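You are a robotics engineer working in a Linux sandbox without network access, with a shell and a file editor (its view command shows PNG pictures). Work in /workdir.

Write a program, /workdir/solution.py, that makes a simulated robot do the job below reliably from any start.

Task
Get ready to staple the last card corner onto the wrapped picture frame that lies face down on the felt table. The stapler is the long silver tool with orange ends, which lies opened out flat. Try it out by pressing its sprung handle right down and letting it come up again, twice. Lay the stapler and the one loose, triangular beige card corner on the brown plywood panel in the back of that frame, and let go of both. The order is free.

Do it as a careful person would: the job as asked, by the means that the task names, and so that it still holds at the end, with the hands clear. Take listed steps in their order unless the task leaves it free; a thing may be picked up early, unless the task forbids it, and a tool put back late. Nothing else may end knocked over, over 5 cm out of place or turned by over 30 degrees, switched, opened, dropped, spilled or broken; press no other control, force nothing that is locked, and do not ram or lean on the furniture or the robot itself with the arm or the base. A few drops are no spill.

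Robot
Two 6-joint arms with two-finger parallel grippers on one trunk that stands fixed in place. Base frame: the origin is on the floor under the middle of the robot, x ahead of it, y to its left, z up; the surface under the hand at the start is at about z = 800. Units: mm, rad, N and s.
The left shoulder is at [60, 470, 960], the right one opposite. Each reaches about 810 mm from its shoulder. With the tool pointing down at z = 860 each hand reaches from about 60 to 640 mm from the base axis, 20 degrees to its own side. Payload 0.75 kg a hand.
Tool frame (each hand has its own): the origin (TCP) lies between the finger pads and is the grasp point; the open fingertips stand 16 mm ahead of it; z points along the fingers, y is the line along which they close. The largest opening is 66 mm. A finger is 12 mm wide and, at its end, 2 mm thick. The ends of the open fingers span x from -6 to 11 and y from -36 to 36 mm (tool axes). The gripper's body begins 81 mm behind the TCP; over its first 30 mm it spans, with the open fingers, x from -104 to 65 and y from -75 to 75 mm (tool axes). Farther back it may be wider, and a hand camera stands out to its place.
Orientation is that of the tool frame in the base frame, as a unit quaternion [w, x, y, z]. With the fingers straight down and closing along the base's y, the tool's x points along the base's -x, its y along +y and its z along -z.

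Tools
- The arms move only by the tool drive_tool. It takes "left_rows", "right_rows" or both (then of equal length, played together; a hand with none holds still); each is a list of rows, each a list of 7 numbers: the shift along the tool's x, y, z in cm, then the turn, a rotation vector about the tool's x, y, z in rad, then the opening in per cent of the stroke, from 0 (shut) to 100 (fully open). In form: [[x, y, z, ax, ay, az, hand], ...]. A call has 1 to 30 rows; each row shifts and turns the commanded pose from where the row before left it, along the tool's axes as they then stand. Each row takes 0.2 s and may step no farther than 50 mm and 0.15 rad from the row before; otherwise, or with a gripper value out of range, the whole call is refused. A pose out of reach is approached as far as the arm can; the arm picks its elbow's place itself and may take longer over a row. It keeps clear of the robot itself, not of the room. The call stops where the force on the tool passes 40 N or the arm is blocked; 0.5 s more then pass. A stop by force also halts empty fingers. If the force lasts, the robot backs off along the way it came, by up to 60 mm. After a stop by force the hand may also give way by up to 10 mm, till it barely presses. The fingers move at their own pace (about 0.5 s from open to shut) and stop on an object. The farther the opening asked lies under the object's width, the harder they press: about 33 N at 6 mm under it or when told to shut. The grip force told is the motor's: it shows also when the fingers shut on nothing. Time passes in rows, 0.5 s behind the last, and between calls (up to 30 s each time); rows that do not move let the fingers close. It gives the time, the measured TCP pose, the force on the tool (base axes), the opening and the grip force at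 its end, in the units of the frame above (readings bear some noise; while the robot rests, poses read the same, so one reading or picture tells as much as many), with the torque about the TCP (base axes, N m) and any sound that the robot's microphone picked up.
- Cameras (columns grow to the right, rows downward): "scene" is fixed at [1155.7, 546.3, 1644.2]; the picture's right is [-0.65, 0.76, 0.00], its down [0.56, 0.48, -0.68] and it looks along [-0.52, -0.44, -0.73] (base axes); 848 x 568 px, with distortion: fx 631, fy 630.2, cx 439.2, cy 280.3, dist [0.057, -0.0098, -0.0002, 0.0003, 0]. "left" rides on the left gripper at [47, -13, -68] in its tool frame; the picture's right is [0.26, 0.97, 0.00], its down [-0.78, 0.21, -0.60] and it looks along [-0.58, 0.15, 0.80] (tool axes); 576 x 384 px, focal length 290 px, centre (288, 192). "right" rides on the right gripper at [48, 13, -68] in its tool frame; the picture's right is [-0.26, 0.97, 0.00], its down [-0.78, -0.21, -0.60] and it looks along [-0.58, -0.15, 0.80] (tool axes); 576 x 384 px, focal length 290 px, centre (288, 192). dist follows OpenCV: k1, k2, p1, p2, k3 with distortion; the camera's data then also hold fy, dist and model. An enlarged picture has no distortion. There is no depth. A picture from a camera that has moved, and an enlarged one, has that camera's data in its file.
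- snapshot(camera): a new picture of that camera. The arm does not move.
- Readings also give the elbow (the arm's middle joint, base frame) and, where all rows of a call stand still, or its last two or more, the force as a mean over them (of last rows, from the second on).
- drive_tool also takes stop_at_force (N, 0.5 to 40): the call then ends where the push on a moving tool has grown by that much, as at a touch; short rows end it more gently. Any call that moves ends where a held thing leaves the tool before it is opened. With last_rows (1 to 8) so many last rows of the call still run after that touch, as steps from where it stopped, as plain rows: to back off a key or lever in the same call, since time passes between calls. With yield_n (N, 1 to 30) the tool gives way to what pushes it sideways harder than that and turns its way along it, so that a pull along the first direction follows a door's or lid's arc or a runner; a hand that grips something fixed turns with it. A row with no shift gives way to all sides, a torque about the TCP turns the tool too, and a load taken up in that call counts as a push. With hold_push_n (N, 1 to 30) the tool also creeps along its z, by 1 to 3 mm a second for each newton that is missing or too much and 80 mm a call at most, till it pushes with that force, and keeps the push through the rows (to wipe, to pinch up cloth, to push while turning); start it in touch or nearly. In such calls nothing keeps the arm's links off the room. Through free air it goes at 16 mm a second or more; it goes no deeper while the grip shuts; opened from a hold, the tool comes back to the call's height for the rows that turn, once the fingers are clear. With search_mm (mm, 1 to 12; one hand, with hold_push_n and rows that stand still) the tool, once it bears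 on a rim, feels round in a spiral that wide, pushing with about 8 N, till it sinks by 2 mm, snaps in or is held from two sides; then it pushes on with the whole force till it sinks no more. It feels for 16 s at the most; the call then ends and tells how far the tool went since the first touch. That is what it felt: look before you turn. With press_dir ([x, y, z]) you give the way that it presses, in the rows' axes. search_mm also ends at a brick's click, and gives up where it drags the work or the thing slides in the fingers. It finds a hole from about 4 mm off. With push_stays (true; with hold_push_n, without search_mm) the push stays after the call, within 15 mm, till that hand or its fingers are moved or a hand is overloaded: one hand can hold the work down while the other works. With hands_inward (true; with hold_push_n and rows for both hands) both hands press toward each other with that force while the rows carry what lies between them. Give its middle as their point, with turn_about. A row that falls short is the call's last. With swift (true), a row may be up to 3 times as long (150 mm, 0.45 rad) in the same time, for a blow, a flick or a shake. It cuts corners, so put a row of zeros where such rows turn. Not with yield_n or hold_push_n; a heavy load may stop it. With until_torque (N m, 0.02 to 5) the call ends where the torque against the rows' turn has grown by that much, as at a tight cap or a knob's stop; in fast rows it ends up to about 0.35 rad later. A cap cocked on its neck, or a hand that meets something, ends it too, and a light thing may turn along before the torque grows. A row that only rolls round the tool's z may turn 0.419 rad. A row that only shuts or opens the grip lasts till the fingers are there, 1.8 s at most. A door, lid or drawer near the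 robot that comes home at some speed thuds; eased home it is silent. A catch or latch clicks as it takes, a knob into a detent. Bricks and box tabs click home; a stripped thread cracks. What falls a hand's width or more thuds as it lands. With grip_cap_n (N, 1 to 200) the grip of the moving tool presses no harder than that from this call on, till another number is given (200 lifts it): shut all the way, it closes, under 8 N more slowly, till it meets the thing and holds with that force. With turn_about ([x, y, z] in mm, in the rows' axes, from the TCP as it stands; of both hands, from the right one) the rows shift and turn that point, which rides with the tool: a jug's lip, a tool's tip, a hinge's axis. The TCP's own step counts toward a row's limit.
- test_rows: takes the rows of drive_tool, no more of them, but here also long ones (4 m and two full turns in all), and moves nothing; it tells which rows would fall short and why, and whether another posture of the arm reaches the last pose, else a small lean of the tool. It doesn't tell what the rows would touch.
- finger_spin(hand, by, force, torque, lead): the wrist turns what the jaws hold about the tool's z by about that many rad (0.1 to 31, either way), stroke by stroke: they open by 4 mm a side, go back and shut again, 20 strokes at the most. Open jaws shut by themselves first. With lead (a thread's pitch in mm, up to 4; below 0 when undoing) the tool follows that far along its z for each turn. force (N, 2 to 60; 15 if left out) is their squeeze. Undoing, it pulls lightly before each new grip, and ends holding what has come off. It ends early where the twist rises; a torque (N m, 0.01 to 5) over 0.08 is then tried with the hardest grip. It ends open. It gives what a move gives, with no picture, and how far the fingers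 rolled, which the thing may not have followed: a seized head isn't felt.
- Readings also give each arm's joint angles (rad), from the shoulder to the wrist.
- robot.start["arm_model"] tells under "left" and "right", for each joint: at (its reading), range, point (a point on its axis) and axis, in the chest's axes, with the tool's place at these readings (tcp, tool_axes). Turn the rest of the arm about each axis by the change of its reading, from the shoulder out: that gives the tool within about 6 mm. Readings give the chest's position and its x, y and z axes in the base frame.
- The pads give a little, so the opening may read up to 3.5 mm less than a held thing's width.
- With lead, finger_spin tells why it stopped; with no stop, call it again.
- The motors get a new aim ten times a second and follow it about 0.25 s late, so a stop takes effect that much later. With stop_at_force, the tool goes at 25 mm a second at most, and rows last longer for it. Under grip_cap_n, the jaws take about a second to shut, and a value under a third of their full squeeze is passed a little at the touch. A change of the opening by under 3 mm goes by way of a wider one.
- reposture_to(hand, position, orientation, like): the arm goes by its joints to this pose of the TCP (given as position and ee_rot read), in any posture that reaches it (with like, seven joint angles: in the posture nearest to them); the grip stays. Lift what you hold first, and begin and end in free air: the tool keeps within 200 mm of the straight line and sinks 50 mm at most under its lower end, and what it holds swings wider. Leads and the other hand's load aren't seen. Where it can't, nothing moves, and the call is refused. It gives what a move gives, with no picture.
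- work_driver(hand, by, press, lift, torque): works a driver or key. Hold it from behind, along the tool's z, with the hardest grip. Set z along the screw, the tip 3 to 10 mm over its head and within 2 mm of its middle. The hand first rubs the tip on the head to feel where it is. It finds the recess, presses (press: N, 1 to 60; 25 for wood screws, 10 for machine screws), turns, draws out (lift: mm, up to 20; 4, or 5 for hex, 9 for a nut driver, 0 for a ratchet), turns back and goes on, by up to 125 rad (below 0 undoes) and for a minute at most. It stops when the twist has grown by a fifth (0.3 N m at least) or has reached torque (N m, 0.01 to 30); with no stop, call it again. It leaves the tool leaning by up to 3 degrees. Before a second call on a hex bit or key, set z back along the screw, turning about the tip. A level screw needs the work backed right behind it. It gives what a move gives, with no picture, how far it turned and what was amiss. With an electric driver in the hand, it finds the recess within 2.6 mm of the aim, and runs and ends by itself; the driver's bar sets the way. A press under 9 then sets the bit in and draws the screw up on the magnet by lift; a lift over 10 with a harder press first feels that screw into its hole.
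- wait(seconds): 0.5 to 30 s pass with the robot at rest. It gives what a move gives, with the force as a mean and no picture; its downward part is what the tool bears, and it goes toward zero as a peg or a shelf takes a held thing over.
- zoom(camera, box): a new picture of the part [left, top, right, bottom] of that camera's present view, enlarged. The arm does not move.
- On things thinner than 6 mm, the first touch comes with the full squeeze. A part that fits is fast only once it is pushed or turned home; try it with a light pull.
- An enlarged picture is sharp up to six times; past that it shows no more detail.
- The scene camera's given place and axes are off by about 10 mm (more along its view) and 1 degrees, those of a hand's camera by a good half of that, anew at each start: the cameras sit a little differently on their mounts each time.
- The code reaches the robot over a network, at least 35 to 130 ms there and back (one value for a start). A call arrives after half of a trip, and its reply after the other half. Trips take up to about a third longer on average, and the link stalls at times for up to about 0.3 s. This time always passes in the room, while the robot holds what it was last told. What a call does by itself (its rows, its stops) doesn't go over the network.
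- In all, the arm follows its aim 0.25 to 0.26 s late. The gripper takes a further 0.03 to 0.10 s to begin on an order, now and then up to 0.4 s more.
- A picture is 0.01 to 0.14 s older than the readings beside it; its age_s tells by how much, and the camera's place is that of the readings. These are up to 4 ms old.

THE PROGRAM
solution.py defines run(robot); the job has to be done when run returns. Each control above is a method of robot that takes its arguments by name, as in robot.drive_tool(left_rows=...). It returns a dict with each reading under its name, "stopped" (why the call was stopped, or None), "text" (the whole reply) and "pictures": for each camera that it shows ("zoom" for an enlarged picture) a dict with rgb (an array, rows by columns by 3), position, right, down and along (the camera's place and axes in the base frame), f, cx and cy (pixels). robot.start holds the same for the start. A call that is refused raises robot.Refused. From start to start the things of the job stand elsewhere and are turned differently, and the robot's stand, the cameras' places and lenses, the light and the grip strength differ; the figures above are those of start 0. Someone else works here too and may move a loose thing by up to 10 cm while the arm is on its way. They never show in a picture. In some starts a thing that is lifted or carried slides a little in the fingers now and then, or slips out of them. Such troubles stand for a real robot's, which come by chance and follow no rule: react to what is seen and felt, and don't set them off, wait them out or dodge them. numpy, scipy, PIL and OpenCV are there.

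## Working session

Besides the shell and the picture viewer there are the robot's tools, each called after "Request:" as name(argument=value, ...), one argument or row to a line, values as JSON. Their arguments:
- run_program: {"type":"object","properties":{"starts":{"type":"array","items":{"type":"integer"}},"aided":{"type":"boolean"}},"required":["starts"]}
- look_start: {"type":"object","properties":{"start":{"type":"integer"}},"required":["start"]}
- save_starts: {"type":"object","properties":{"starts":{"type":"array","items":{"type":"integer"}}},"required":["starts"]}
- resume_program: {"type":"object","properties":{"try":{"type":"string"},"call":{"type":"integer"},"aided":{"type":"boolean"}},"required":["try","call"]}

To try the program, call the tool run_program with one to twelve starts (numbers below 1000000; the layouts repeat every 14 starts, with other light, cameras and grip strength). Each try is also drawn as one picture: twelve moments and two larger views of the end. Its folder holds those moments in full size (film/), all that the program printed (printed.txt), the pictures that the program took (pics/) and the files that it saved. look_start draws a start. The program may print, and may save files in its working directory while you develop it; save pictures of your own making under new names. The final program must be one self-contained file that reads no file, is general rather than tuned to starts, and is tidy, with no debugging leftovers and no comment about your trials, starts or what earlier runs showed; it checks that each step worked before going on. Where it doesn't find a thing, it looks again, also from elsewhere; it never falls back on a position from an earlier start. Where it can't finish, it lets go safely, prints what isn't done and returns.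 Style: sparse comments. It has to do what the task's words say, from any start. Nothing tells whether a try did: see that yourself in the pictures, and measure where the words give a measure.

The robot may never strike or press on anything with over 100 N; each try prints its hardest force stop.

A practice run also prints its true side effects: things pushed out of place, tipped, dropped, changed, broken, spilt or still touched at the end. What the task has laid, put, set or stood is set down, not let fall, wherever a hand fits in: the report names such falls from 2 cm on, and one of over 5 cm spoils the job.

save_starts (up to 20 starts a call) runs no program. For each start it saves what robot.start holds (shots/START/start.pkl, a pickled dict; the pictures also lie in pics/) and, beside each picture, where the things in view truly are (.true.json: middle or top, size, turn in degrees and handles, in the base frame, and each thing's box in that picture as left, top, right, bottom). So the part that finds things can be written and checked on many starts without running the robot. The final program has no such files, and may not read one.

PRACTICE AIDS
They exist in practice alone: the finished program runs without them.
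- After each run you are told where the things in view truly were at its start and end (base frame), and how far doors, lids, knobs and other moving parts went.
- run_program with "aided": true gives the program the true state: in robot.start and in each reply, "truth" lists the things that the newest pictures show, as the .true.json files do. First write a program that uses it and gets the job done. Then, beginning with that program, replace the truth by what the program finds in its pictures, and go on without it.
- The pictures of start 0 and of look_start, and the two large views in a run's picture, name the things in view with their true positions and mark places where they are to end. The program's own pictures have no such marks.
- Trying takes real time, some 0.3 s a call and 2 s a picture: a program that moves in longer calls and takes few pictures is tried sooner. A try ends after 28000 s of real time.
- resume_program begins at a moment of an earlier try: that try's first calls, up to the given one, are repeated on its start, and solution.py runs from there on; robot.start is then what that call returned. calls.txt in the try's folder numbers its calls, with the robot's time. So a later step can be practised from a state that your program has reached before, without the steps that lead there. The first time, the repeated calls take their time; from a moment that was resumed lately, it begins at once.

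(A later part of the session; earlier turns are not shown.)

View /workdir/tmp/a.png

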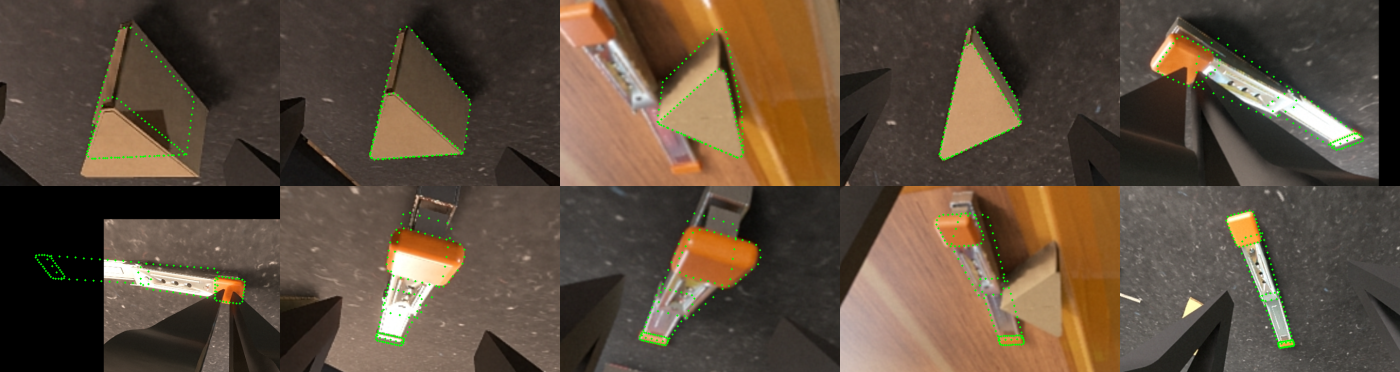

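```bash
cd /workdir && dev/build.sh dev && wc -l solution.py && cat dev/build.sh && cat dev/show.sh && cat dev/p0_*.py dev/p1_*.py
```

```text
1384 solution.py
#!/bin/bash
# usage: build.sh dev|final|exp
cd /workdir
case $1 in
 exp) cat dev/p[0-4]_*.py dev/devtools.py dev/exp.py > solution.py;;
 dev) cat dev/p[0-9]_*.py dev/devtools.py $2 > solution.py;;
 final) cat dev/p[0-9]_*.py | grep -v '#DEV' > solution.py;;
esac
python3 -m py_compile solution.py
#!/bin/bash
for d in "$@"; do echo "== $d"; grep -v '^follow\|^recognise' /workdir/runs/$d/dev.txt | sed 's/array//g' | cut -c1-${W:-150} | head -${N:-60}; done
"""Try the stapler twice, then lay it and the loose card corner on the frame's plywood panel."""
import itertools
from operator import itemgetter

import cv2
import numpy as np
from scipy.spatial.transform import Rotation

TABLE_Z = 800.0
UP = np.array([0.0, 0.0, 1.0])
DEG = np.pi / 180
first = itemgetter(0)


class Trouble(Exception):
    """A step did not work out; the job is taken up again from a fresh look."""


# ---------------------------------------------------------------- geometry

def turn(vector):
    return Rotation.from_rotvec(vector).as_matrix()


def turn_vector(matrix):
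    return Rotation.from_matrix(matrix).as_rotvec()


def rot_y(angle):
    c, s = np.cos(angle), np.sin(angle)
    return np.array([[c, 0, s], [0, 1, 0], [-s, 0, c]])


def rot_z(angle):
    c, s = np.cos(angle), np.sin(angle)
    return np.array([[c, -s, 0], [s, c, 0], [0, 0, 1]])


def wrap(angle):
    return (angle + np.pi) % (2 * np.pi) - np.pi


def bearing(vector):
    return np.arctan2(vector[1], vector[0])


def ahead(heading):
    return np.array([np.cos(heading), np.sin(heading), 0.0])


def tool_axes(heading, lean):
    """Fingers down, their tips swung toward the heading by lean; they close across it."""
    return rot_z(heading) @ rot_y(np.pi - lean)


def heading_of(axes):
    return wrap(bearing(axes[:, 1]) - np.pi / 2)


class Pose:
    def __init__(self, origin, axes):
        self.origin, self.axes = np.array(origin, float), np.array(axes, float)

    def __matmul__(self, other):
        return Pose(self.apply(other.origin), self.axes @ other.axes)

    def apply(self, points):
        return np.asarray(points, float) @ self.axes.T + self.origin

    def local(self, points):
        return (np.asarray(points, float) - self.origin) @ self.axes

    def inverse(self):
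        return Pose(-self.origin @ self.axes, self.axes.T)

    def shifted(self, shift):
        return Pose(self.origin + shift, self.axes)

    def turned(self, matrix, about):
        return Pose(about + matrix @ (self.origin - about), matrix @ self.axes)

    def at_height(self, z):
        return Pose([*self.origin[:2], z], self.axes)

    @property
    def yaw(self):
        return bearing(self.axes[:, 0])


def lying(x, y, z, yaw):
    return Pose([x, y, z], rot_z(yaw))


class View:
    """A picture with its camera."""

    def __init__(self, picture):
        self.rgb = np.asarray(picture["rgb"], np.float32)
        axes = np.column_stack([picture["right"], picture["down"], picture["along"]])
        self.pose = Pose(picture["position"], Rotation.from_matrix(axes).as_matrix())
        self.focal = np.array([picture["f"], picture.get("fy", picture["f"])], float)
        self.centre = np.array([picture["cx"], picture["cy"]], float) - 0.5
        self.k1, self.k2 = picture["dist"][:2] if picture.get("dist") is not None else (0, 0)
        self.size = np.array(self.rgb.shape[1::-1])
        log = np.log(cv2.GaussianBlur(self.rgb, (0, 0), 0.8) + 8)
        self.light, self.tint = log.mean(-1), log[..., :2] - log[..., 1:]
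        self.tones = [1.7 * self.light, 3 * self.tint[..., 0], 2 * self.tint[..., 1]]
        self.hidden = np.zeros(self.rgb.shape[:2], np.uint8)

    def project(self, points):
        local = self.pose.local(points)
        flat = np.clip(local[..., :2] / np.maximum(local[..., 2:], 1.0), -8, 8)
        r2 = np.minimum((flat ** 2).sum(-1, keepdims=True), 1.5)
        return flat * (1 + self.k1 * r2 + self.k2 * r2 ** 2) * self.focal + self.centre

    def on_level(self, pixels, z):
        bent = flat = (np.asarray(pixels, float) - self.centre) / self.focal
        for _ in range(4):
            r2 = (flat ** 2).sum(-1, keepdims=True)
            flat = bent / (1 + self.k1 * r2 + self.k2 * r2 ** 2)
        rays = np.concatenate([flat, np.ones_like(flat[..., :1])], -1) @ self.pose.axes.T
        return self.pose.origin + rays * (z - self.pose.origin[2]) / np.minimum(rays[..., 2:], -1e-3)

    def sees(self, pixels):
        return ((pixels >= 2) & (pixels <= self.size - 3)).all(-1) & (sample(self.hidden, pixels) == 0)

    def scale_at(self, points):
        """Pixels to a millimetre."""
        return self.focal[0] / np.maximum(self.pose.local(points)[..., 2], 20.0)


def sample(image, pixels):
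    grid = np.asarray(pixels, np.float32).reshape(-1, pixels.shape[-2], 2)
    values = cv2.remap(image, grid, None, cv2.INTER_LINEAR, borderMode=cv2.BORDER_REPLICATE)
    return values.reshape(pixels.shape[:-1])




# ---------------------------------------------------------------- shapes (convex parts, mm)

def box(centre, size, radius=0.0, slope=0.0):
    octant = np.array([v for v in itertools.product(range(4), repeat=3) if sum(v) == 3], float)
    octant = octant / np.linalg.norm(octant, axis=1, keepdims=True) if radius else np.zeros((1, 3))
    corner = np.array(size) / 2 - radius + octant * radius
    points = np.vstack([corner * signs for signs in itertools.product((-1, 1), repeat=3)])
    return points @ rot_y(-slope).T + centre


# Stapler: origin on the table under the hinge, x toward the handle's orange cap.
CAP = box([73, 0, 24.5], [24, 21.5, 7.4], 2.9, 8 * DEG)
TOE = box([-90, 0, 2.2], [9, 21.4, 4.5], 1.4)
BASE = box([-45, 0, 2], [81, 20, 4])
HANDLE = np.vstack([box([-4, 0, 7], [0, 18, 14]), box([61, 0, 12], [0, 18, 24])])
CAP_TOP = np.array([72.0, 0.0, 28.3])

# Card corner: origin on the table under the open side's middle, x along that side, y to the apex.
CARD = np.array([[x, y, z] for z in (0, 27.1)
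                 for x, y in ((0, 41), (38, 3), (35, 0), (-35, 0), (-38, 3))], float)

# Panel, as far as the tape leaves it bare: origin in its middle, x along its long side.
PANEL_HALF = np.array([163.0, 117.0])
PANEL = box([0, 0, 0], [*(2 * PANEL_HALF), 0])
PANEL_Z = TABLE_Z + 21
FRAME = box([0, 0, -8.5], [500, 400, 25])

FINGERTIP = np.array([3.5, 0.0, 16.0])


def finger_parts(opening, length):
    """The fingers' last stretch, in the tool frame."""
    tip = np.array([[-1.4, 0, 16], [8.4, 0, 16], [8.4, 1.9, 16]])
    slope = np.array([[-0.365, 0.1, -1], [0.203, 0.1, -1], [0.203, 0.425, -1]])
    finger = np.vstack([tip, tip + slope * length]) + [0, opening / 2, 0]
    return [finger, finger * [1, -1, 1]]


def hand_points(opening):
    """Points on the fingers, the camera and the gripper's body, in the tool frame."""
    fingers = [part for length in (12, 24, 36, 48, 60) for part in finger_parts(opening, length)]
    body = [[x, y, z] for x in (-104, 65) for y in range(-75, 76, 25) for z in (-81, -111)]
    return np.vstack([*fingers, box([47, 0, -68], [20, 46, 20]), body])


def rim(solid, count=40):
    """Points round the foot of a solid."""
    hull = cv2.convexHull(solid[:, :2].astype(np.float32))[:, 0]
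    loop = np.vstack([hull, hull[:1]])
    along = np.r_[0, np.cumsum(np.linalg.norm(np.diff(loop, axis=0), axis=1))]
    places = np.r_[along, np.linspace(0, along[-1], count)]
    return np.column_stack([*(np.interp(places, along, c) for c in loop.T), np.full(len(places), solid[:, 2].min())])


def clearance(points, solid):
    """The least room that the points leave beside or above a convex solid."""
    hull = cv2.convexHull(solid[:, :2].astype(np.float32))[:, 0]
    sides = np.roll(hull, -1, 0) - hull
    normals = sides[:, ::-1] * [1, -1] / (np.linalg.norm(sides, axis=1, keepdims=True) + 1e-9)
    beside = (points[..., :2] @ normals.T - (hull * normals).sum(1)).max(-1)
    return np.maximum(beside, points[..., 2] - solid[:, 2].max()).min(-1)


class Form:
    """One way for a thing to lie: its parts with their materials, and its holds (x, y) of some width."""

    def __init__(self, parts, holds, width):
        self.parts, self.holds, self.width = parts, holds, width
        self.solid = np.vstack([solid for solid, _ in parts])
        self.middle = (self.solid.min(0) + self.solid.max(0)) / 2
        self.foot = rim(self.solid)

    def coloured(self, colours):
        return [(solid, getattr(colours, material)) for solid, material in self.parts]

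    def settled(self, pose, supports, margin=0):
        """The pose in which it comes to rest there: on the table, on a support or leaning on one."""
        level = lying(*pose.origin[:2], 0, pose.yaw)
        ground = np.full(len(self.foot), TABLE_Z)
        for solid in supports:
            borne = clearance(level.apply(self.foot)[:, None], solid) < margin
            ground = np.maximum(ground, borne * solid[:, 2].max())
        slopes = np.linspace(-0.5, 0.5, 101)
        heights = (ground - slopes[:, None] * self.foot[:, 0]).max(1)
        lowest = (heights + slopes * self.holds[-1][0]).argmin()
        return level @ Pose(heights[lowest] * UP, rot_y(-np.arctan(slopes[lowest])))


STAPLER_UPRIGHT = Form([(CAP, "orange"), (TOE, "orange"), (BASE, "steel"), (HANDLE, "steel")], [(35, 0), (45, 0), (25, 0)], 15)
CARD_FLAT = Form([(CARD, "beige"), (CARD[5:], "beige")], [(0, 20.5)], 41)
```

```bash
cd /workdir && cat dev/p2_*.py dev/p3_*.py
```

```text
# ---------------------------------------------------------------- colours

def ramp(value, low, high):
    return np.clip((value - low) / (high - low), 0, 1).astype(np.float32)


class Colours:
    """Maps from 0 to 1 of how much each pixel looks like a material, with the felt taken as grey."""

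    def __init__(self, view):
        cast, level = np.zeros(2), np.log(70)
        for radius in (0.22, 0.14, 0.1):
            felt = (np.abs(view.tint - cast).max(-1) < radius) & (np.abs(view.light - np.log(77)) < 0.8)
            if felt.mean() > 0.02:
                cast, level = np.median(view.tint[felt], 0), np.median(view.light[felt])
        red, yellow = np.moveaxis(view.tint - cast, -1, 0).astype(np.float32)
        light = view.light - level
        self.red, self.yellow, self.light = red, yellow, light  #DEV
        spot = int(36 * view.focal[0] / max(view.pose.origin[2] - TABLE_Z - 50, 50))
        redder = cv2.morphologyEx(cv2.medianBlur(red, 3), cv2.MORPH_TOPHAT, np.ones((spot | 1,) * 2, np.uint8))
        self.warm = np.maximum(ramp(red + yellow, 0.14, 0.28) * ramp(light, -1.1, -0.8),
                               ramp(red + yellow, 0.06, 0.14) * ramp(light, 0.4, 0.6))
        self.orange = (ramp(red, 0.12, 0.26) * ramp(red - yellow, 0.55, 0.35) * ramp(light, -0.7, -0.4)
                       * ramp(redder, -0.03, 0.22))
        self.steel = ramp(yellow, 0.4, 0.05)
        self.tape = ramp(yellow - red, 0.12, 0.3) * ramp(yellow, 0.4, 0.55)
        self.beige = self.warm * ramp(yellow - 1.3 * red, -0.14, 0.0) * ramp(yellow, 0.85, 0.55)
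        self.plywood = ramp(red, 0.1, 0.2) * (1 - self.tape)
        self.untaped = ramp(yellow - red, 0.4, -0.02)
        self.dark = ramp(view.rgb[..., 0] - view.rgb[..., 2] / 2, 85, 50)


# ---------------------------------------------------------------- matching shapes to pictures

def silhouette(corners, shape):
    mask = np.zeros(shape, np.uint8)
    for pixels in corners:
        hull = cv2.convexHull(np.round(pixels * 8).astype(np.int32))
        cv2.fillConvexPoly(mask, hull, 1, shift=3)
    return mask


def grown(mask, pixels):
    return cv2.dilate(mask, cv2.getStructuringElement(cv2.MORPH_ELLIPSE, (2 * pixels + 1,) * 2))


def match(view, inside, outside, parts, poses, radius, detail=28, ring=3):
    """Slide each pose's silhouette by up to radius pixels: (value, pose, pixel shift) of the best.

    It should cover high values of inside and be ringed by high values of outside."""
    drawn = [[view.project(pose.apply(part)) for part in parts] for pose in poses]
    spans = np.array([[np.vstack(d).min(0), np.vstack(d).max(0)] for d in drawn])
    step = max(1.0, np.median((spans[:, 1] - spans[:, 0]).max(1)) / detail)
    slack = int(np.ceil(radius / step))
    origin = spans[:, 0].min(0) - (slack + ring + 2) * step
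    columns, rows = ((spans[:, 1].max(0) - origin) / step).astype(int) + slack + ring + 4
    grid = origin + step * np.stack(np.meshgrid(np.arange(columns), np.arange(rows)), -1)
    seen = view.sees(grid)
    maps = [np.where(seen, sample(image, grid), 0.5).astype(np.float32) for image in (inside, outside)]
    best = (-1.0, poses[0], np.zeros(2))
    for pose, corners, span in zip(poses, drawn, spans):
        low, high = ((span - origin) / step).astype(int) + [[-ring - 1], [ring + 2]]
        body = silhouette([(c - origin) / step - low for c in corners], tuple(high - low)[::-1])
        window = np.s_[low[1] - slack:high[1] + slack, low[0] - slack:high[0] + slack]
        value = sum(cv2.matchTemplate(image[window], (mask / max(mask.sum(), 1)).astype(np.float32), cv2.TM_CCORR)
                    for image, mask in zip(maps, (body, grown(body, ring) - body))) - 1
        _, top, _, at = cv2.minMaxLoc(value)
        if top > best[0]:
            best = (top, pose, (np.array(at) - slack) * step)
    return best


def outline(view, part, pose, count):
    """Model points along a part's silhouette, with their outward directions in the picture."""
    pixels = view.project(pose.apply(part))
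    hull = cv2.convexHull(pixels.astype(np.float32), returnPoints=False).ravel()
    after = np.roll(hull, -1)
    sides = pixels[after] - pixels[hull]
    lengths = np.linalg.norm(sides, axis=1) + 1e-9
    ends = np.cumsum(lengths)
    along = (np.arange(count) + 0.5) / count * ends[-1]
    side = np.searchsorted(ends, along)
    rest = ((ends[side] - along) / lengths[side])[:, None]
    return part[hull[side]] * rest + part[after[side]] * (1 - rest), sides[side, ::-1] * [1, -1] / lengths[side, None]


def edge_strength(inner, outer):
    """How clearly a material ends between two samples, each of its score and the tones."""
    jump = ramp(np.linalg.norm(inner[1:] - outer[1:], axis=0), 0.1, 0.5)
    return 0.6 * (inner[0] - outer[0]) + (0.12 + 0.28 * inner[0]) * jump


def search(view, parts, pose, radius, rise, swing):
    """The likeliest pose within a radius, a rise (mm) and a swing (degrees): (value, pose).

    parts are pairs of a convex solid and the map of its material."""
    def ticks(limit, step):
        return np.arange(-(limit // step), limit // step + 1) * step

    middle = pose.apply(np.mean([solid.mean(0) for solid, _ in parts], 0))
    shifts = np.stack(np.meshgrid(ticks(radius, 3), ticks(radius, 3), ticks(rise, 4)), -1).reshape(-1, 1, 3)
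    best = (-np.inf, pose)
    for angle in ticks(swing, 3):
        turned, value = pose.turned(rot_z(angle * DEG), middle), -np.linalg.norm(shifts[:, 0], axis=1) / 400
        for solid, score in parts:
            points, normals = outline(view, solid, turned, 20)
            pixels = view.project(turned.apply(points) + shifts)
            across = normals * max(1.5, 2 * view.scale_at(turned.apply(solid.mean(0))))
            inner, outer = (np.array([sample(image, pixels + side * across) for image in (score, *view.tones)])
                            for side in (-1, 1))
            seen = view.sees(pixels)
            value += (seen * edge_strength(inner, outer)).sum(1) / np.maximum(seen.sum(1), 12) / len(parts)
        if value.max() > best[0]:
            best = (value.max(), turned.shifted(shifts[value.argmax(), 0]))
    return best


def edge_offsets(view, score, pixels, normals, reach):
    """How far along each normal the material ends, and how clear that edge is."""
    half = int(np.clip(reach / 2, 5, 8))
    steps = np.arange(-2 * reach - half, 2 * reach + half + 1) / 2
    line = pixels[:, None] + steps[:, None] * normals[:, None]
    sums = np.cumsum([sample(image, line) for image in (score, *view.tones)], -1) / half
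    fall = edge_strength(sums[..., half:-half] - sums[..., :-2 * half], sums[..., 2 * half:] - sums[..., half:-half])
    places = steps[half:-half] + 0.25
    best = (fall * (1 - 0.3 * (places / reach) ** 2)).argmax(1)
    offsets = places[best]

    # The exact place is where the colour is half way from the inner to the outer one.
    fine = offsets[:, None] + np.linspace(-2.5, 2.5, 11)
    line = pixels[:, None] + fine[..., None] * normals[:, None]
    colour = np.stack([sample(view.rgb[..., c], line) for c in range(3)], -1)
    outer = colour[:, -2:].mean(1, keepdims=True)
    span = colour[:, :2].mean(1, keepdims=True) - outer
    contrast = (span ** 2).sum(-1)
    share = np.clip(((colour - outer) * span).sum(-1) / (contrast + 1e-6), 0, 1)
    offsets = offsets + np.where(contrast[:, 0] > 400, (share.mean(1) - 0.5) * 5.5, 0)
    return offsets, fall[np.arange(len(best)), best]


def fit(view, parts, pose, spread, reaches, keep=None):
    """Fit the silhouette to the edges: (pose, share of its seen outline that fits, share seen).

    spread tells how far the pose may be off: mm along, then degrees about its own x, y and z."""
    spread = np.array(spread, float) * [1, 1, 1, DEG, DEG, DEG]
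    middle = pose.apply(np.mean([solid.mean(0) for solid, _ in parts], 0))

    def moved(change):
        shift, rotation = (change * spread).reshape(2, 3) @ pose.axes.T
        return pose.turned(turn(rotation), middle).shifted(shift)

    def edges(solid, score, now, reach):
        points, normals = outline(view, solid, now, 160 // len(parts))
        pixels = view.project(now.apply(points))
        return points, normals, pixels, *edge_offsets(view, score, pixels, normals, reach)

    change = np.zeros(6)
    for reach in reaches:
        found = [edges(solid, score, moved(change), reach) for solid, score in parts]
        points, normals, pixels, offsets, fall = map(np.concatenate, zip(*found))
        seen = view.sees(pixels) & (keep(points) if keep else True)
        slopes = np.column_stack([((view.project(moved(change + d).apply(points)) - pixels) * normals).sum(1)
                                  for d in np.eye(6) * 1e-3]) * 1e3
        tolerance, step = max(0.8, reach / 3), np.zeros(6)
        for widen in (3, 2, 1, 1):
            misfit = (offsets - slopes @ step) / (tolerance * widen)
            weights = seen * ramp(fall, 0.1, 0.7) / (1 + misfit ** 2) ** 2 / (1 + tolerance) ** 2
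            step = np.linalg.solve(slopes.T * weights @ slopes + np.eye(6), slopes.T @ (weights * offsets) - change)
        change = change + step
    close = np.abs(offsets - slopes @ step) < np.maximum(1.5, view.scale_at(moved(change).apply(points)))
    fit.detail = [round(float(g.sum() / max(s.sum(), 1)), 1) for g, s in zip((seen & close & (fall > 0.18)).reshape(len(parts), -1), seen.reshape(len(parts), -1))]  #DEV
    return moved(change), (seen & close & (fall > 0.18)).sum() / max(seen.sum(), 1), seen.mean()


# ---------------------------------------------------------------- finding things

def within_work(points):
    """Whether places lie in front of the robot and about within its reach."""
    return (points[..., 0] > 170) & (points[..., 0] < 850) & (np.abs(points[..., 1]) < 650)


def distinct(poses, distance=15):
    kept = []
    for pose in poses:
        if all(np.abs(pose.apply(30 * np.eye(3)) - other.apply(30 * np.eye(3))).max() > distance for other in kept):
            kept.append(pose)
    return kept


def guess_panel(view, colours):
    """The panel as a brown rectangle ringed by yellow tape: (value, pose)."""
    cell, centre = 6.0, np.array([750.0, 100.0, PANEL_Z])
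    ticks = np.arange(-750, 751, cell)
    grid = np.stack(np.meshgrid(ticks, ticks, [0.0]), -1)[:, :, 0]
    body = np.pad(np.ones(np.round(2 * PANEL_HALF[::-1] / cell).astype(int), np.float32), 5)
    best = (-1.0, None)
    for yaw in np.arange(-90, 90, 3) * DEG:
        plane = Pose(centre, rot_z(yaw))
        pixels = view.project(plane.apply(grid))
        value = sum(cv2.filter2D(np.where(view.sees(pixels), sample(image, pixels), 0.4), -1, mask / mask.sum())
                    for image, mask in ((colours.plywood, body), (colours.tape, 1 - body))) - 1
        _, top, _, (column, row) = cv2.minMaxLoc(value)
        if top > best[0]:
            best = (top, Pose(plane.apply(grid[row, column]), plane.axes))
    return best


def guess_stapler(view, colours, form, supports):
    """Poses that fit pairs of orange spots, likeliest first."""
    found = [cv2.connectedComponentsWithStats((colours.orange > level).astype(np.uint8))[2:] for level in (0.5, 0.95)]
    stats, centres = map(np.vstack, zip(*found))
    places = view.on_level(centres, TABLE_Z + 20)
    areas = stats[:, 4] / view.scale_at(places) ** 2
    spots = np.flatnonzero((areas > 40) & (areas < 1500) & within_work(places))
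    ends = np.array([solid.mean(0) for solid, _ in form.parts[:2]])
    guesses = []
    for cap, toe in itertools.permutations(spots, 2):
        warmth = 1 - sample(colours.steel, np.linspace(centres[cap], centres[toe], 30)[6:-4]).mean()
        if 100 < np.linalg.norm(places[cap] - places[toe]) < 240 and warmth < 0.7:
            options = []
            for lifts in ((0, 0), (24, 24), (0, 25), (0, 45), (25, 0)):
                seen = np.array([view.on_level(centres[i], TABLE_Z + z) for i, z in zip((cap, toe), ends[:, 2] + lifts)])
                yaw = bearing(seen[0] - seen[1]) - bearing(ends[0] - ends[1])
                pose = form.settled(lying(*(seen.mean(0) - rot_z(yaw) @ ends.mean(0)), yaw), supports)
                options.append((np.linalg.norm(pose.apply(ends) - seen) + sum(lifts) / 10, pose))
            error, pose = min(options, key=first)
            misfit = error / 10 + abs(np.log(areas[cap] / 680)) + abs(np.log(areas[toe] / 230)) / 2 + 2 * warmth
            guesses.append((misfit, pose))
    return distinct(pose for misfit, pose in sorted(guesses, key=first) if misfit < 3.5)[:4]


def guess_card(view, colours, form, supports):
    """Poses at which a card corner's silhouette covers a beige patch, likeliest first."""
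    cell = int(np.clip((view.pose.origin[2] - TABLE_Z) / 4, 40, 100))
    rows, columns = np.nonzero((cv2.blur(colours.beige, (5, 5)) > 0.6) & (view.hidden == 0))
    spots = view.on_level(np.column_stack([columns, rows]), TABLE_Z + 13)[:, :2]
    guesses = []
    for x, y in np.unique(np.round(spots[within_work(spots)] / cell), axis=0) * cell:
        level = form.settled(lying(x, y, 0, 0), supports).origin[2]
        radius = 0.75 * cell * view.scale_at([x, y, level])
        poses = [lying(x, y, level, yaw) @ lying(*-form.middle[:2], 0, 0) for yaw in np.arange(0, 360, 15) * DEG]
        value, pose, shift = match(view, colours.beige, 1 - colours.beige, [form.solid], poses, radius)
        pixel = view.project(pose.apply(form.middle)) + shift
        for _ in range(3):
            middle = pose.apply(form.middle)
            pose = form.settled(pose.shifted(view.on_level(pixel, middle[2]) - middle), supports)
        guesses.append((value, pose))
    return distinct(pose for value, pose in sorted(guesses, key=first, reverse=True) if value > 0.45)[:6]


def refine(view, colours, form, guess, supports):
    """The best fit near a guess: (rating from 0 to 1, pose)."""
    parts, fits = form.coloured(colours), []
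    for rest in distinct((form.settled(guess, supports, margin) for margin in (0, -14, 14)), 4):
        value, pose = search(view, parts, rest, 15, 4, 9)
        pose, quality, seen = fit(view, parts, pose, (6, 6, 2, 1, 1 if is_level(rest) else 4, 4), (12, 6, 3, 3))
        if is_level(rest):
            pose = pose.turned(rot_z(pose.yaw) @ pose.axes.T, pose.apply(form.middle))
        fits.append(((value + quality * min(1, seen / 0.8)) / 2, pose))
    return max(fits, key=first)


def is_level(pose):
    return pose.axes[2, 2] > np.cos(4 * DEG)


class Clutter:
    """What a picture shows on the table besides bare felt, as a map of distances from it."""

    CELL = 4.0

    def __init__(self, view, known):
        self.corner = np.array([100.0, -700.0])
        grid = np.stack(np.meshgrid(np.arange(200), np.arange(350)), -1) * self.CELL + self.corner
        pixels = view.project(np.dstack([grid, np.full(grid.shape[:2], TABLE_Z + 8)]))
        light = (cv2.blur(view.light, (2, 2)) * 40).astype(np.uint8)
        odd = (light - cv2.medianBlur(light, 41).astype(np.float32) > 12) | (cv2.blur(Colours(view).warm, (3, 3)) > 0.6)
        odd = odd.astype(np.uint8) & ~grown(silhouette([view.project(solid) for solid in known], odd.shape), 12)
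        self.odd = odd  #DEV
        bare = cv2.blur(sample(odd.astype(np.float32), pixels), (5, 5)) < 0.15
        self.room = cv2.distanceTransform(bare.astype(np.uint8), cv2.DIST_L2, 3) * self.CELL

    def room_at(self, points):
        return sample(self.room, (points[..., :2] - self.corner) / self.CELL).min(-1)
```

```bash
cd /workdir && cat dev/p4_*.py dev/p5_*.py
```

```text
# ---------------------------------------------------------------- arms

def finger_mask(view, tool, opening):
    fingers = [view.project(tool.apply(part)) for part in finger_parts(opening, 62)]
    return grown(silhouette(fingers, view.hidden.shape), 4)


class Arm:
    """One arm. Its poses are true tool poses, as far as the hand camera has told them."""

    STROKE = 66.0
    MAIN_STIFFNESS = np.array([60.0, 230.0, 200.0])   # N m / rad: pan, shoulder, elbow
    WRIST_STIFFNESS = np.array([10.4, 37.0])          # forearm roll, wrist bend
    # How far the aim has to lead each main joint when it turns back (first row) or forth.
    LEAD = np.array([[-1.5, -48.0, -9.0], [2.0, -7.0, 1.0]]) / 1000
    LEAD_SPREAD = np.array([[3.0, 30.0, 7.0], [3.0, 14.0, 7.0]]) / 1000

    def __init__(self, robot, name):
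        self.robot, self.name, self.side = robot, name, 1 if name == "left" else -1
        model = robot.start["arm_model"][name]
        joints = np.array([*np.array(model["point"])[[1, 3, 5]], model["tcp"]])
        self.shoulder = joints[0] + robot.start["chest position"]
        self.upper, self.fore, self.hand = np.linalg.norm(np.diff(joints, axis=0), axis=1)
        self.reach = self.upper + self.fore - 18
        self.offsets = np.zeros(6)
        self.lead = self.LEAD.copy()
        self.read(robot.start)
        self.aim, self.opening = self.reading, self.STROKE
        self.lens = View(robot.start["pictures"][name])
        self.mount = self.reading.inverse() @ self.lens.pose
        self.calibrated, self.always_dark = False, 1.0

    def read(self, reply):
        w, x, y, z = reply[f"{self.name}_ee_rot"]
        self.reading = Pose(reply[f"{self.name}_position"], Rotation.from_quat([x, y, z, w]).as_matrix())
        self.force = np.array(reply[f"{self.name}_ft_force"])
        self.width = reply[f"{self.name}_grip_width"]
        self.reply = reply  #DEV

    def twists(self, pose):
        """How each of the six joints shifts and turns the tool."""
        angles, hand_axes = self.split(pose)
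        forearm = self.forearm(angles)
        across, hinge = forearm.axes[:, 1], forearm.axes @ ahead(bearing(hand_axes[:, 2]) + np.pi / 2)
        axes = np.array([UP, across, across, forearm.axes[:, 2], hinge, pose.axes[:, 2]])
        points = np.array([self.shoulder] * 2 + [forearm.apply([0, 0, -self.fore])] + [forearm.origin] * 3)
        return np.hstack([np.cross(axes, pose.origin - points), axes]).T

    def offset(self, pose, offsets):
        shift, rotation = (self.twists(pose) @ offsets).reshape(2, 3)
        return Pose(pose.origin + shift, turn(rotation) @ pose.axes)

    @property
    def pose(self):
        return self.offset(self.reading, self.offsets)

    def as_read(self, pose):
        return self.offset(pose, -self.offsets)

    def wrist(self, pose):
        return pose.apply([0, 0, -self.hand]) - self.shoulder

    def forearm(self, angles):
        pan, lift, bend = angles
        axes = rot_z(pan) @ rot_y(lift + bend)
        return Pose(self.shoulder + rot_z(pan) @ rot_y(lift) @ UP * self.upper + axes @ UP * self.fore, axes)

    def split(self, pose):
        """The three main joint angles, and the tool's axes as seen from the forearm."""
        wrist = self.wrist(pose)
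        bend = np.arccos(np.clip((wrist @ wrist - self.upper ** 2 - self.fore ** 2)
                                 / (2 * self.upper * self.fore), -1, 0.98))
        lift = (np.arctan2(np.hypot(*wrist[:2]), wrist[2])
                - np.arctan2(self.fore * np.sin(bend), self.upper + self.fore * np.cos(bend)))
        angles = np.array([bearing(wrist), lift, bend])
        return angles, self.forearm(angles).axes.T @ pose.axes

    def join(self, angles, hand_axes):
        return self.forearm(angles) @ Pose(hand_axes @ UP * self.hand, hand_axes)

    def wrist_angles(self, pose):
        axes = self.split(self.as_read(pose))[1]
        return np.array([bearing(axes[:, 2]), np.arccos(axes[2, 2]), np.arctan2(axes[2, 1], -axes[2, 0])])

    def within_reach(self, pose):
        wrist = self.wrist(self.as_read(pose))
        excess = np.hypot(*wrist[:2]) - np.sqrt(self.reach ** 2 - min(wrist[2] ** 2, 500 ** 2))
        return pose.shifted(-max(excess, 0) * ahead(bearing(wrist)))

    def can_take(self, pose, spare=0):
        roll, bend, spin = self.wrist_angles(pose)
        return (np.linalg.norm(self.wrist(self.as_read(pose))) <= self.reach - spare + 0.1
                and abs(roll) < 2.3 and 0.1 < bend < 2.1 and abs(spin) < 2.9)

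    def outward(self, point):
        return bearing(point - self.shoulder)

    def drive(self, aims, **options):
        rows, last = [], self.aim
        for aim in aims:
            shift, rotation = last.local(aim.origin), turn_vector(last.axes.T @ aim.axes)
            count = int(max(np.linalg.norm(shift) / 48, np.linalg.norm(rotation) / 0.145)) + 1
            for i in range(count):
                row = [*(turn(-rotation * i / count) @ shift / count / 10), *(rotation / count)]
                rows.append([*map(float, row), float(100 * self.opening / self.STROKE)])
            last = aim
        self.aim = last
        for i in range(0, len(rows), 30):
            reply = self.robot.drive_tool(**{f"{self.name}_rows": rows[i:i + 30]}, **options)
            self.read(reply)
            if extra(reply): dev("text", extra(reply))  #DEV
            if reply["stopped"]:
                self.aim = self.reading
                raise Trouble(f"the {self.name} arm was stopped: {reply['stopped']}")

    def load(self, angles):
        """Friction grows with the arm's own weight on the shoulder."""
        return np.array([1.0, (np.hypot(*(self.forearm(angles).origin - self.shoulder)[:2]) + 30) / 540, 1.0])

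    def follow(self, states, free=True):
        """Drive through joint states, leading each joint by its friction, and ease off at the end."""
        start = before = self.split(self.reading)[0]
        slack, friction = self.lead.mean(0), (self.lead[1] - self.lead[0]) / 2
        aims, sense = [], np.zeros(3)
        for angles, hand_axes in states:
            moving = np.abs(angles - before) > 0.0015
            sense, before = np.where(moving, np.sign(angles - before), sense), np.where(moving, angles, before)
            pushed = angles + (slack + friction * sense) * self.load(angles)
            aims.append(self.join(pushed, hand_axes))
        self.drive(aims + aims[-1:] * 3 + [self.join(angles + slack * self.load(angles), hand_axes)])
        reached = self.split(self.reading)[0]
        for joint in np.flatnonzero(sense * free):
            stuck = abs(angles - reached)[joint] > max(0.004, abs(reached - start)[joint])
            self.lead[int(sense[joint] > 0), joint] += (1.0 if stuck else 0.4) * (angles - reached)[joint]
        self.lead = np.clip(self.lead, self.LEAD - self.LEAD_SPREAD, self.LEAD + self.LEAD_SPREAD)
        dev("follow", sense, 1000 * (angles - reached), self.reading.origin - self.join(angles, hand_axes).origin)  #DEV

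    def path(self, start, goal, pace=30):
        def swing(pose):
            return self.outward(pose.origin) + wrap(heading_of(pose.axes) - self.outward(pose.origin))

        spin = swing(goal) - swing(start)
        rest = turn_vector((rot_z(spin) @ start.axes).T @ goal.axes)
        shift = goal.origin - start.origin
        count = int(max(np.linalg.norm(shift), 270 * np.hypot(spin, np.linalg.norm(rest))) / pace) + 1
        shares = [*(np.arange(0.5, count) / count), 1.0]
        return [self.within_reach(Pose(start.origin + s * shift, rot_z(s * spin) @ start.axes @ turn(s * rest)))
                for s in shares]

    def route(self, start, goals, pace=30):
        poses = [start]
        for goal in goals:
            poses += self.path(poses[-1], goal, pace)
        return poses[1:]

    def trace(self, poses):
        self.follow([self.split(self.as_read(pose)) for pose in poses])

    def move(self, *goals, pace=30):
        self.trace(self.route(self.pose, goals, pace))

    def shift(self, offset, free=True, pace=8, like=None):
        """Move the TCP a short way with the main joints alone, so that the wrist stays put."""
        angles, hand_axes = self.split(self.reading)
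        jacobian = self.twists(self.reading)[:3, :3]
        step = jacobian.T @ np.linalg.solve(jacobian @ jacobian.T + 100 * np.eye(3), offset)
        count = int(np.linalg.norm(offset) / pace) + 1
        self.follow([(angles + step * (i + 1) / count, self.split(like or self.aim)[1]) for i in range(count)], free)

    def nudge(self, point, tolerance=1.5):
        for _ in range(4):
            if np.linalg.norm(point - self.pose.origin) > tolerance:
                self.shift(point - self.pose.origin)

    def go(self, goal, pace=30, tolerance=1.5):
        self.move(goal, pace=pace)
        self.nudge(self.within_reach(goal).origin, tolerance)

    def bearing_down(self, start, aim, depth, force):
        """The aim that sinks the fingertips from a start and has them push straight down with a force."""
        angles, hand_axes = self.split(start)
        forearm, tip, push = self.forearm(angles), start.apply(FINGERTIP), -force * UP / 1000
        down = np.linalg.solve(self.twists(start)[:3, :3], -UP)
        lead = np.where(down > 0, self.lead[1], self.lead[0]) * self.load(angles) * [0, 1, 1]
        torques = [0.0] + [np.cross(tip - joint, push) @ forearm.axes[:, 1]
                           for joint in (self.shoulder, forearm.apply([0, 0, -self.fore]))]
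        moment = forearm.axes.T @ np.cross(tip - forearm.origin, push)
        hinge = np.cross(UP, hand_axes[:, 2]) / np.linalg.norm(hand_axes[:2, 2])
        roll, bend = np.array([moment[2], moment @ hinge]) / self.WRIST_STIFFNESS
        return self.join(angles + down * depth + lead + torques / self.MAIN_STIFFNESS,
                         rot_z(roll) @ turn(hinge * bend) @ self.split(aim)[1])

    def grip(self, opening, **options):
        self.opening = opening
        self.drive([self.aim] * 2, **options)

    def reposture(self, pose):
        pose = self.as_read(pose)
        x, y, z, w = Rotation.from_matrix(pose.axes).as_quat()
        self.read(self.robot.reposture_to(hand=self.name, position=pose.origin.tolist(),
                                          orientation=[float(v) for v in (w, x, y, z)]))
        self.aim = pose

    def view(self):
        view = View(self.robot.snapshot(camera=self.name)["pictures"][self.name])
        view.pose = self.pose @ self.mount
        if self.calibrated:
            view.hidden = finger_mask(view, self.pose, self.width)
        return view

    def vantage(self, points, heading):
        """A pose from which the open hand's camera sees these points steeply and past the fingers."""
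        lens = self.lens
        lens.pose = self.mount
        free = np.pad(1 - finger_mask(lens, Pose(np.zeros(3), np.eye(3)), self.STROKE)[1:-1, 1:-1], 1)
        room = cv2.distanceTransform(free, cv2.DIST_L2, 3)
        middle, options = (points.min(0) + points.max(0)) / 2, []
        for back, side, height, lean in itertools.product(range(0, 211, 30), range(-50, 51, 25),
                                                          (90, 130, 180), (-15, 0, 15)):
            pose = Pose(middle + rot_z(heading) @ [-back, side, height], tool_axes(heading, lean * DEG))
            if self.can_take(pose, 3):
                spare = sample(room, lens.project(pose.local(points))).min() / lens.scale_at(pose.local(middle))
                if spare > 3:
                    options.append((min(spare, 22) - (back + abs(side) + height) / 20 - abs(lean) / 4, pose))
        return max(options, key=first)[1] if options else None

    def calibrate(self):
        """Find how the camera sits on the hand from the open fingertips, which are dark in every picture."""
        view = self.view()
        dark = self.always_dark = np.minimum(self.always_dark, Colours(view).dark)
        fingers = finger_parts(self.width, 30)
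        poses = [self.pose.shifted(depth * view.pose.axes[:, 2]) for depth in range(-24, 25, 4)]
        _, tool, shift = match(view, dark, 1 - dark, fingers, poses, 60, detail=120, ring=4)
        tool = tool.shifted(view.pose.axes[:, :2] @ shift / view.scale_at(tool.origin))
        tool, quality, _ = fit(view, [(finger, dark) for finger in fingers], tool, (6, 6, 6, 0.5, 0.5, 0.5),
                               (30, 20, 12, 6, 3, 3), keep=lambda points: points[:, 2] > -13)
        dev("calib", round(quality, 2), self.pose.local(tool.origin))  #DEV
        if quality > 0.7:
            self.mount, self.calibrated = tool.inverse() @ view.pose, True

    def true_up(self, seen, yaw):
        """Take the joint offsets by which a thing just seen lies level at this yaw; gives its pose then.

        Of all such offsets these shift a hand that points down at the table least."""
        relative = self.pose.inverse() @ seen
        error = turn_vector(rot_z(yaw) @ relative.axes.T @ self.reading.axes.T)
        usual = [self.twists(Pose(self.shoulder + [x, 0, -100], tool_axes(0, 0)))[:3] / 2 for x in (350, 550)]
        sizes = np.diag(1 / DEG / np.array([0.5, 0.5, 0.5, 2.5, 2.5, 2.5]))
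        self.offsets = np.linalg.lstsq(np.vstack([1000 * self.twists(self.reading)[3:], *usual, sizes]),
                                       np.r_[1000 * error, np.zeros(12)], rcond=None)[0]
        return lying(*self.pose.apply(relative.origin), yaw)


# ---------------------------------------------------------------- planning

GRIP_HEIGHT = 21.5                    # of the TCP over a thing's underside
CARRY_Z = TABLE_Z + 42 + GRIP_HEIGHT  # of the TCP: low, yet clear of all that lies on the table
LONG_LEAN = 39 * DEG                  # gives the reach that the panel needs
PANEL_MARGIN = 10


class Thing:
    def __init__(self, name, forms, guess, rating, squeeze):
        self.name, self.forms, self.guess, self.rating, self.squeeze = name, forms, guess, rating, squeeze
        self.form, self.pose, self.trail = forms[0], None, []
        self.laid, self.setbacks = False, 0

    @property
    def solid(self):
        return self.pose.apply(self.form.solid)

    @property
    def middle(self):
        return self.pose.apply(self.form.middle)

    @property
    def opening(self):
        return min(self.form.width + 26, Arm.STROKE)


def before(tool):
    """Where the hand stands before it closes in on a grasp."""
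    return tool.shifted(42 * UP - 45 * ahead(heading_of(tool.axes)))


def grasp_at(hold, heading, lean):
    return Pose([*hold, GRIP_HEIGHT], tool_axes(heading, lean))


def grasps(arm, thing, pose, leans, obstacles):
    """The grasps, in the thing's frame, that the arm can take with the thing at this pose."""
    hand = hand_points(thing.opening)
    for lean, hold, heading in itertools.product(leans, thing.form.holds, (np.pi, 0)):
        grasp = grasp_at(hold, heading, lean)
        tool = pose @ grasp
        if tool.axes[2, 2] < -0.7 and all(arm.can_take(p, 2) for p in (tool, before(tool), tool.shifted(42 * UP))):
            swept = np.vstack([tool.apply(hand) + s * (before(tool).origin - tool.origin) for s in (0, 0.3, 0.6)])
            ground = tool.origin[2] - GRIP_HEIGHT
            if all(clearance(swept, solid) > 2 for solid in obstacles if solid[:, 2].max() > ground + 10):
                yield grasp


def can_carry(arm, start, goal):
    return all(arm.can_take(pose) for pose in arm.path(start, goal))


def panel_place(arm, form, grasp, panel, neighbours):
    """Where a thing fits on the panel, near its edges so that room is left: (value, pose)."""
    ticks = [np.arange(-half, half, 3) for half in PANEL_HALF]
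    spots = panel.apply(np.stack(np.meshgrid(*ticks, [0.0]), -1).reshape(-1, 3))
    bulk = np.vstack([form.foot, grasp.apply(hand_points(form.width + 14))])
    best = (-np.inf, None)
    for heading in arm.outward(panel.origin) + np.arange(-50, 51, 5) * DEG:
        place = lying(0, 0, 0, heading - heading_of(grasp.axes))
        tool = arm.within_reach((place.shifted(panel.origin) @ grasp).at_height(CARRY_Z))
        wrists = arm.wrist(arm.as_read(tool)) + (spots + (place @ grasp).origin - tool.origin) * [1, 1, 0]
        near = spots[np.linalg.norm(wrists, axis=1) < arm.reach - 1, None]
        if len(near):
            inside = (PANEL_HALF - np.abs(panel.local(near + place.apply(form.foot))[..., :2])).min(-1)
            margin = np.minimum(inside.min(-1), PANEL_MARGIN)
            for solid in neighbours:
                margin = np.minimum(margin, 2 * clearance(near + place.apply(bulk), solid))
            value = margin - inside.mean(-1) / 20
            if value.max() > best[0]:
                best = (value.max(), place.shifted(near[value.argmax(), 0]))
    return best


def delivery(arm, thing, panel, obstacles, neighbours):
    """The (grasp, place) that takes the thing straight onto the panel, or None."""
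    options = []
    for grasp in grasps(arm, thing, thing.pose, [LONG_LEAN], obstacles):
        value, place = panel_place(arm, thing.form, grasp, panel, neighbours)
        if value > -2 and can_carry(arm, *((pose @ grasp).at_height(CARRY_Z) for pose in (thing.pose, place))):
            options.append((value - 2 * len(options), grasp, place))
    return max(options, key=first)[1:] if options else None


def staging(arm, taker, thing, obstacles, clutter):
    """The (grasp, place) by which an arm lays the thing ready on the bare table for the taker, or None."""
    form, options = thing.form, []
    ready = grasp_at(form.holds[0], np.pi, LONG_LEAN)
    for radius, angle, swing in itertools.product(range(440, 621, 20), range(-60, 1, 4), range(-60, 61, 20)):
        centre = taker.shoulder + radius * ahead(angle * DEG)
        place = lying(*centre[:2], TABLE_Z, (angle + swing + 180) * DEG) @ lying(*-form.middle[:2], 0, 0)
        foot = place.apply(form.foot)
        room = min(clutter.room_at(foot), *(clearance(foot, solid) for solid in obstacles))
        if within_work(foot - [90, 0, 0]).all() and room > 15:
            if taker.can_take(place @ ready, 25) and taker.wrist_angles(place @ ready)[1] > 0.33:
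                effort = np.linalg.norm((centre - thing.middle)[:2]) + 60 * abs(wrap(place.yaw - thing.pose.yaw))
                options.append((effort - 10 * min(room, 45), place))
    holds = list(grasps(arm, thing, thing.pose, np.array([10, 0, 22, 35]) * DEG, obstacles))
    for (_, place), grasp in itertools.product(sorted(options, key=first), holds):
        start, goal = ((pose @ grasp).at_height(CARRY_Z) for pose in (thing.pose, place))
        if arm.can_take(place @ grasp, 5) and arm.can_take(goal, 5) and can_carry(arm, start, goal):
            if any(grasps(taker, thing, place, [LONG_LEAN], obstacles)):
                return grasp, place
    return None


def carrying(arm, thing, grasp, place, obstacles, clutter):
    """Tool poses that carry the thing to its place, round what stands high and over as little as may be."""
    start, goal = ((pose @ grasp).at_height(CARRY_Z) for pose in (thing.pose, place))
    foot, direct = grasp.local(thing.form.foot), arm.path(start, goal, 20)
    bulk = np.vstack([foot, hand_points(thing.form.width)])
    detours = [[direct[int(share * len(direct))].shifted(110 * ahead(angle * DEG))]
               for share in (0.15, 0.5) for angle in range(0, 360, 60)]
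    entries = [[goal.shifted(-distance * ahead(heading_of(goal.axes) + angle * DEG))]
               for distance in (120, 240) for angle in (-40, 0, 40)]
    routes = [arm.route(start, [*detour, *entry, goal], 20) for detour in [[], *detours] for entry in [[], *entries]]

    def hits(route):
        return any(clearance(np.vstack([pose.apply(bulk) for pose in route[:-3] + route[:1]]), solid) < 10
                   for solid in obstacles if solid[:, 2].max() > TABLE_Z + 36)

    def cost(route):
        under = np.array([pose.apply(foot) for pose in route]) * [1, 1, 0]
        room = np.min([clutter.room_at(under), *(clearance(under, solid) for solid in obstacles)], 0)
        off_table = ~within_work(under - [70, 0, 0]).all(1)
        return len(route) / 4 + ramp(room, 25, 0).sum() + 9 * off_table.sum() + 100 * hits(route)

    route = next((route for route in sorted(routes, key=cost) if all(map(arm.can_take, route))), direct)
    return [pose.shifted(28 * UP) for pose in route] if hits(route) else route


def pressing(arm, stapler):
    """The tool's axes for pressing the stapler's cap, or None if it is out of reach."""
    cap = stapler.apply(CAP_TOP)
    for lean in np.arange(0, 31, 3) * DEG:
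        axes = tool_axes(arm.outward(cap), lean)
        if arm.can_take(Pose(cap + 30 * UP - axes @ FINGERTIP, axes), 10):
            return axes
    return None
```

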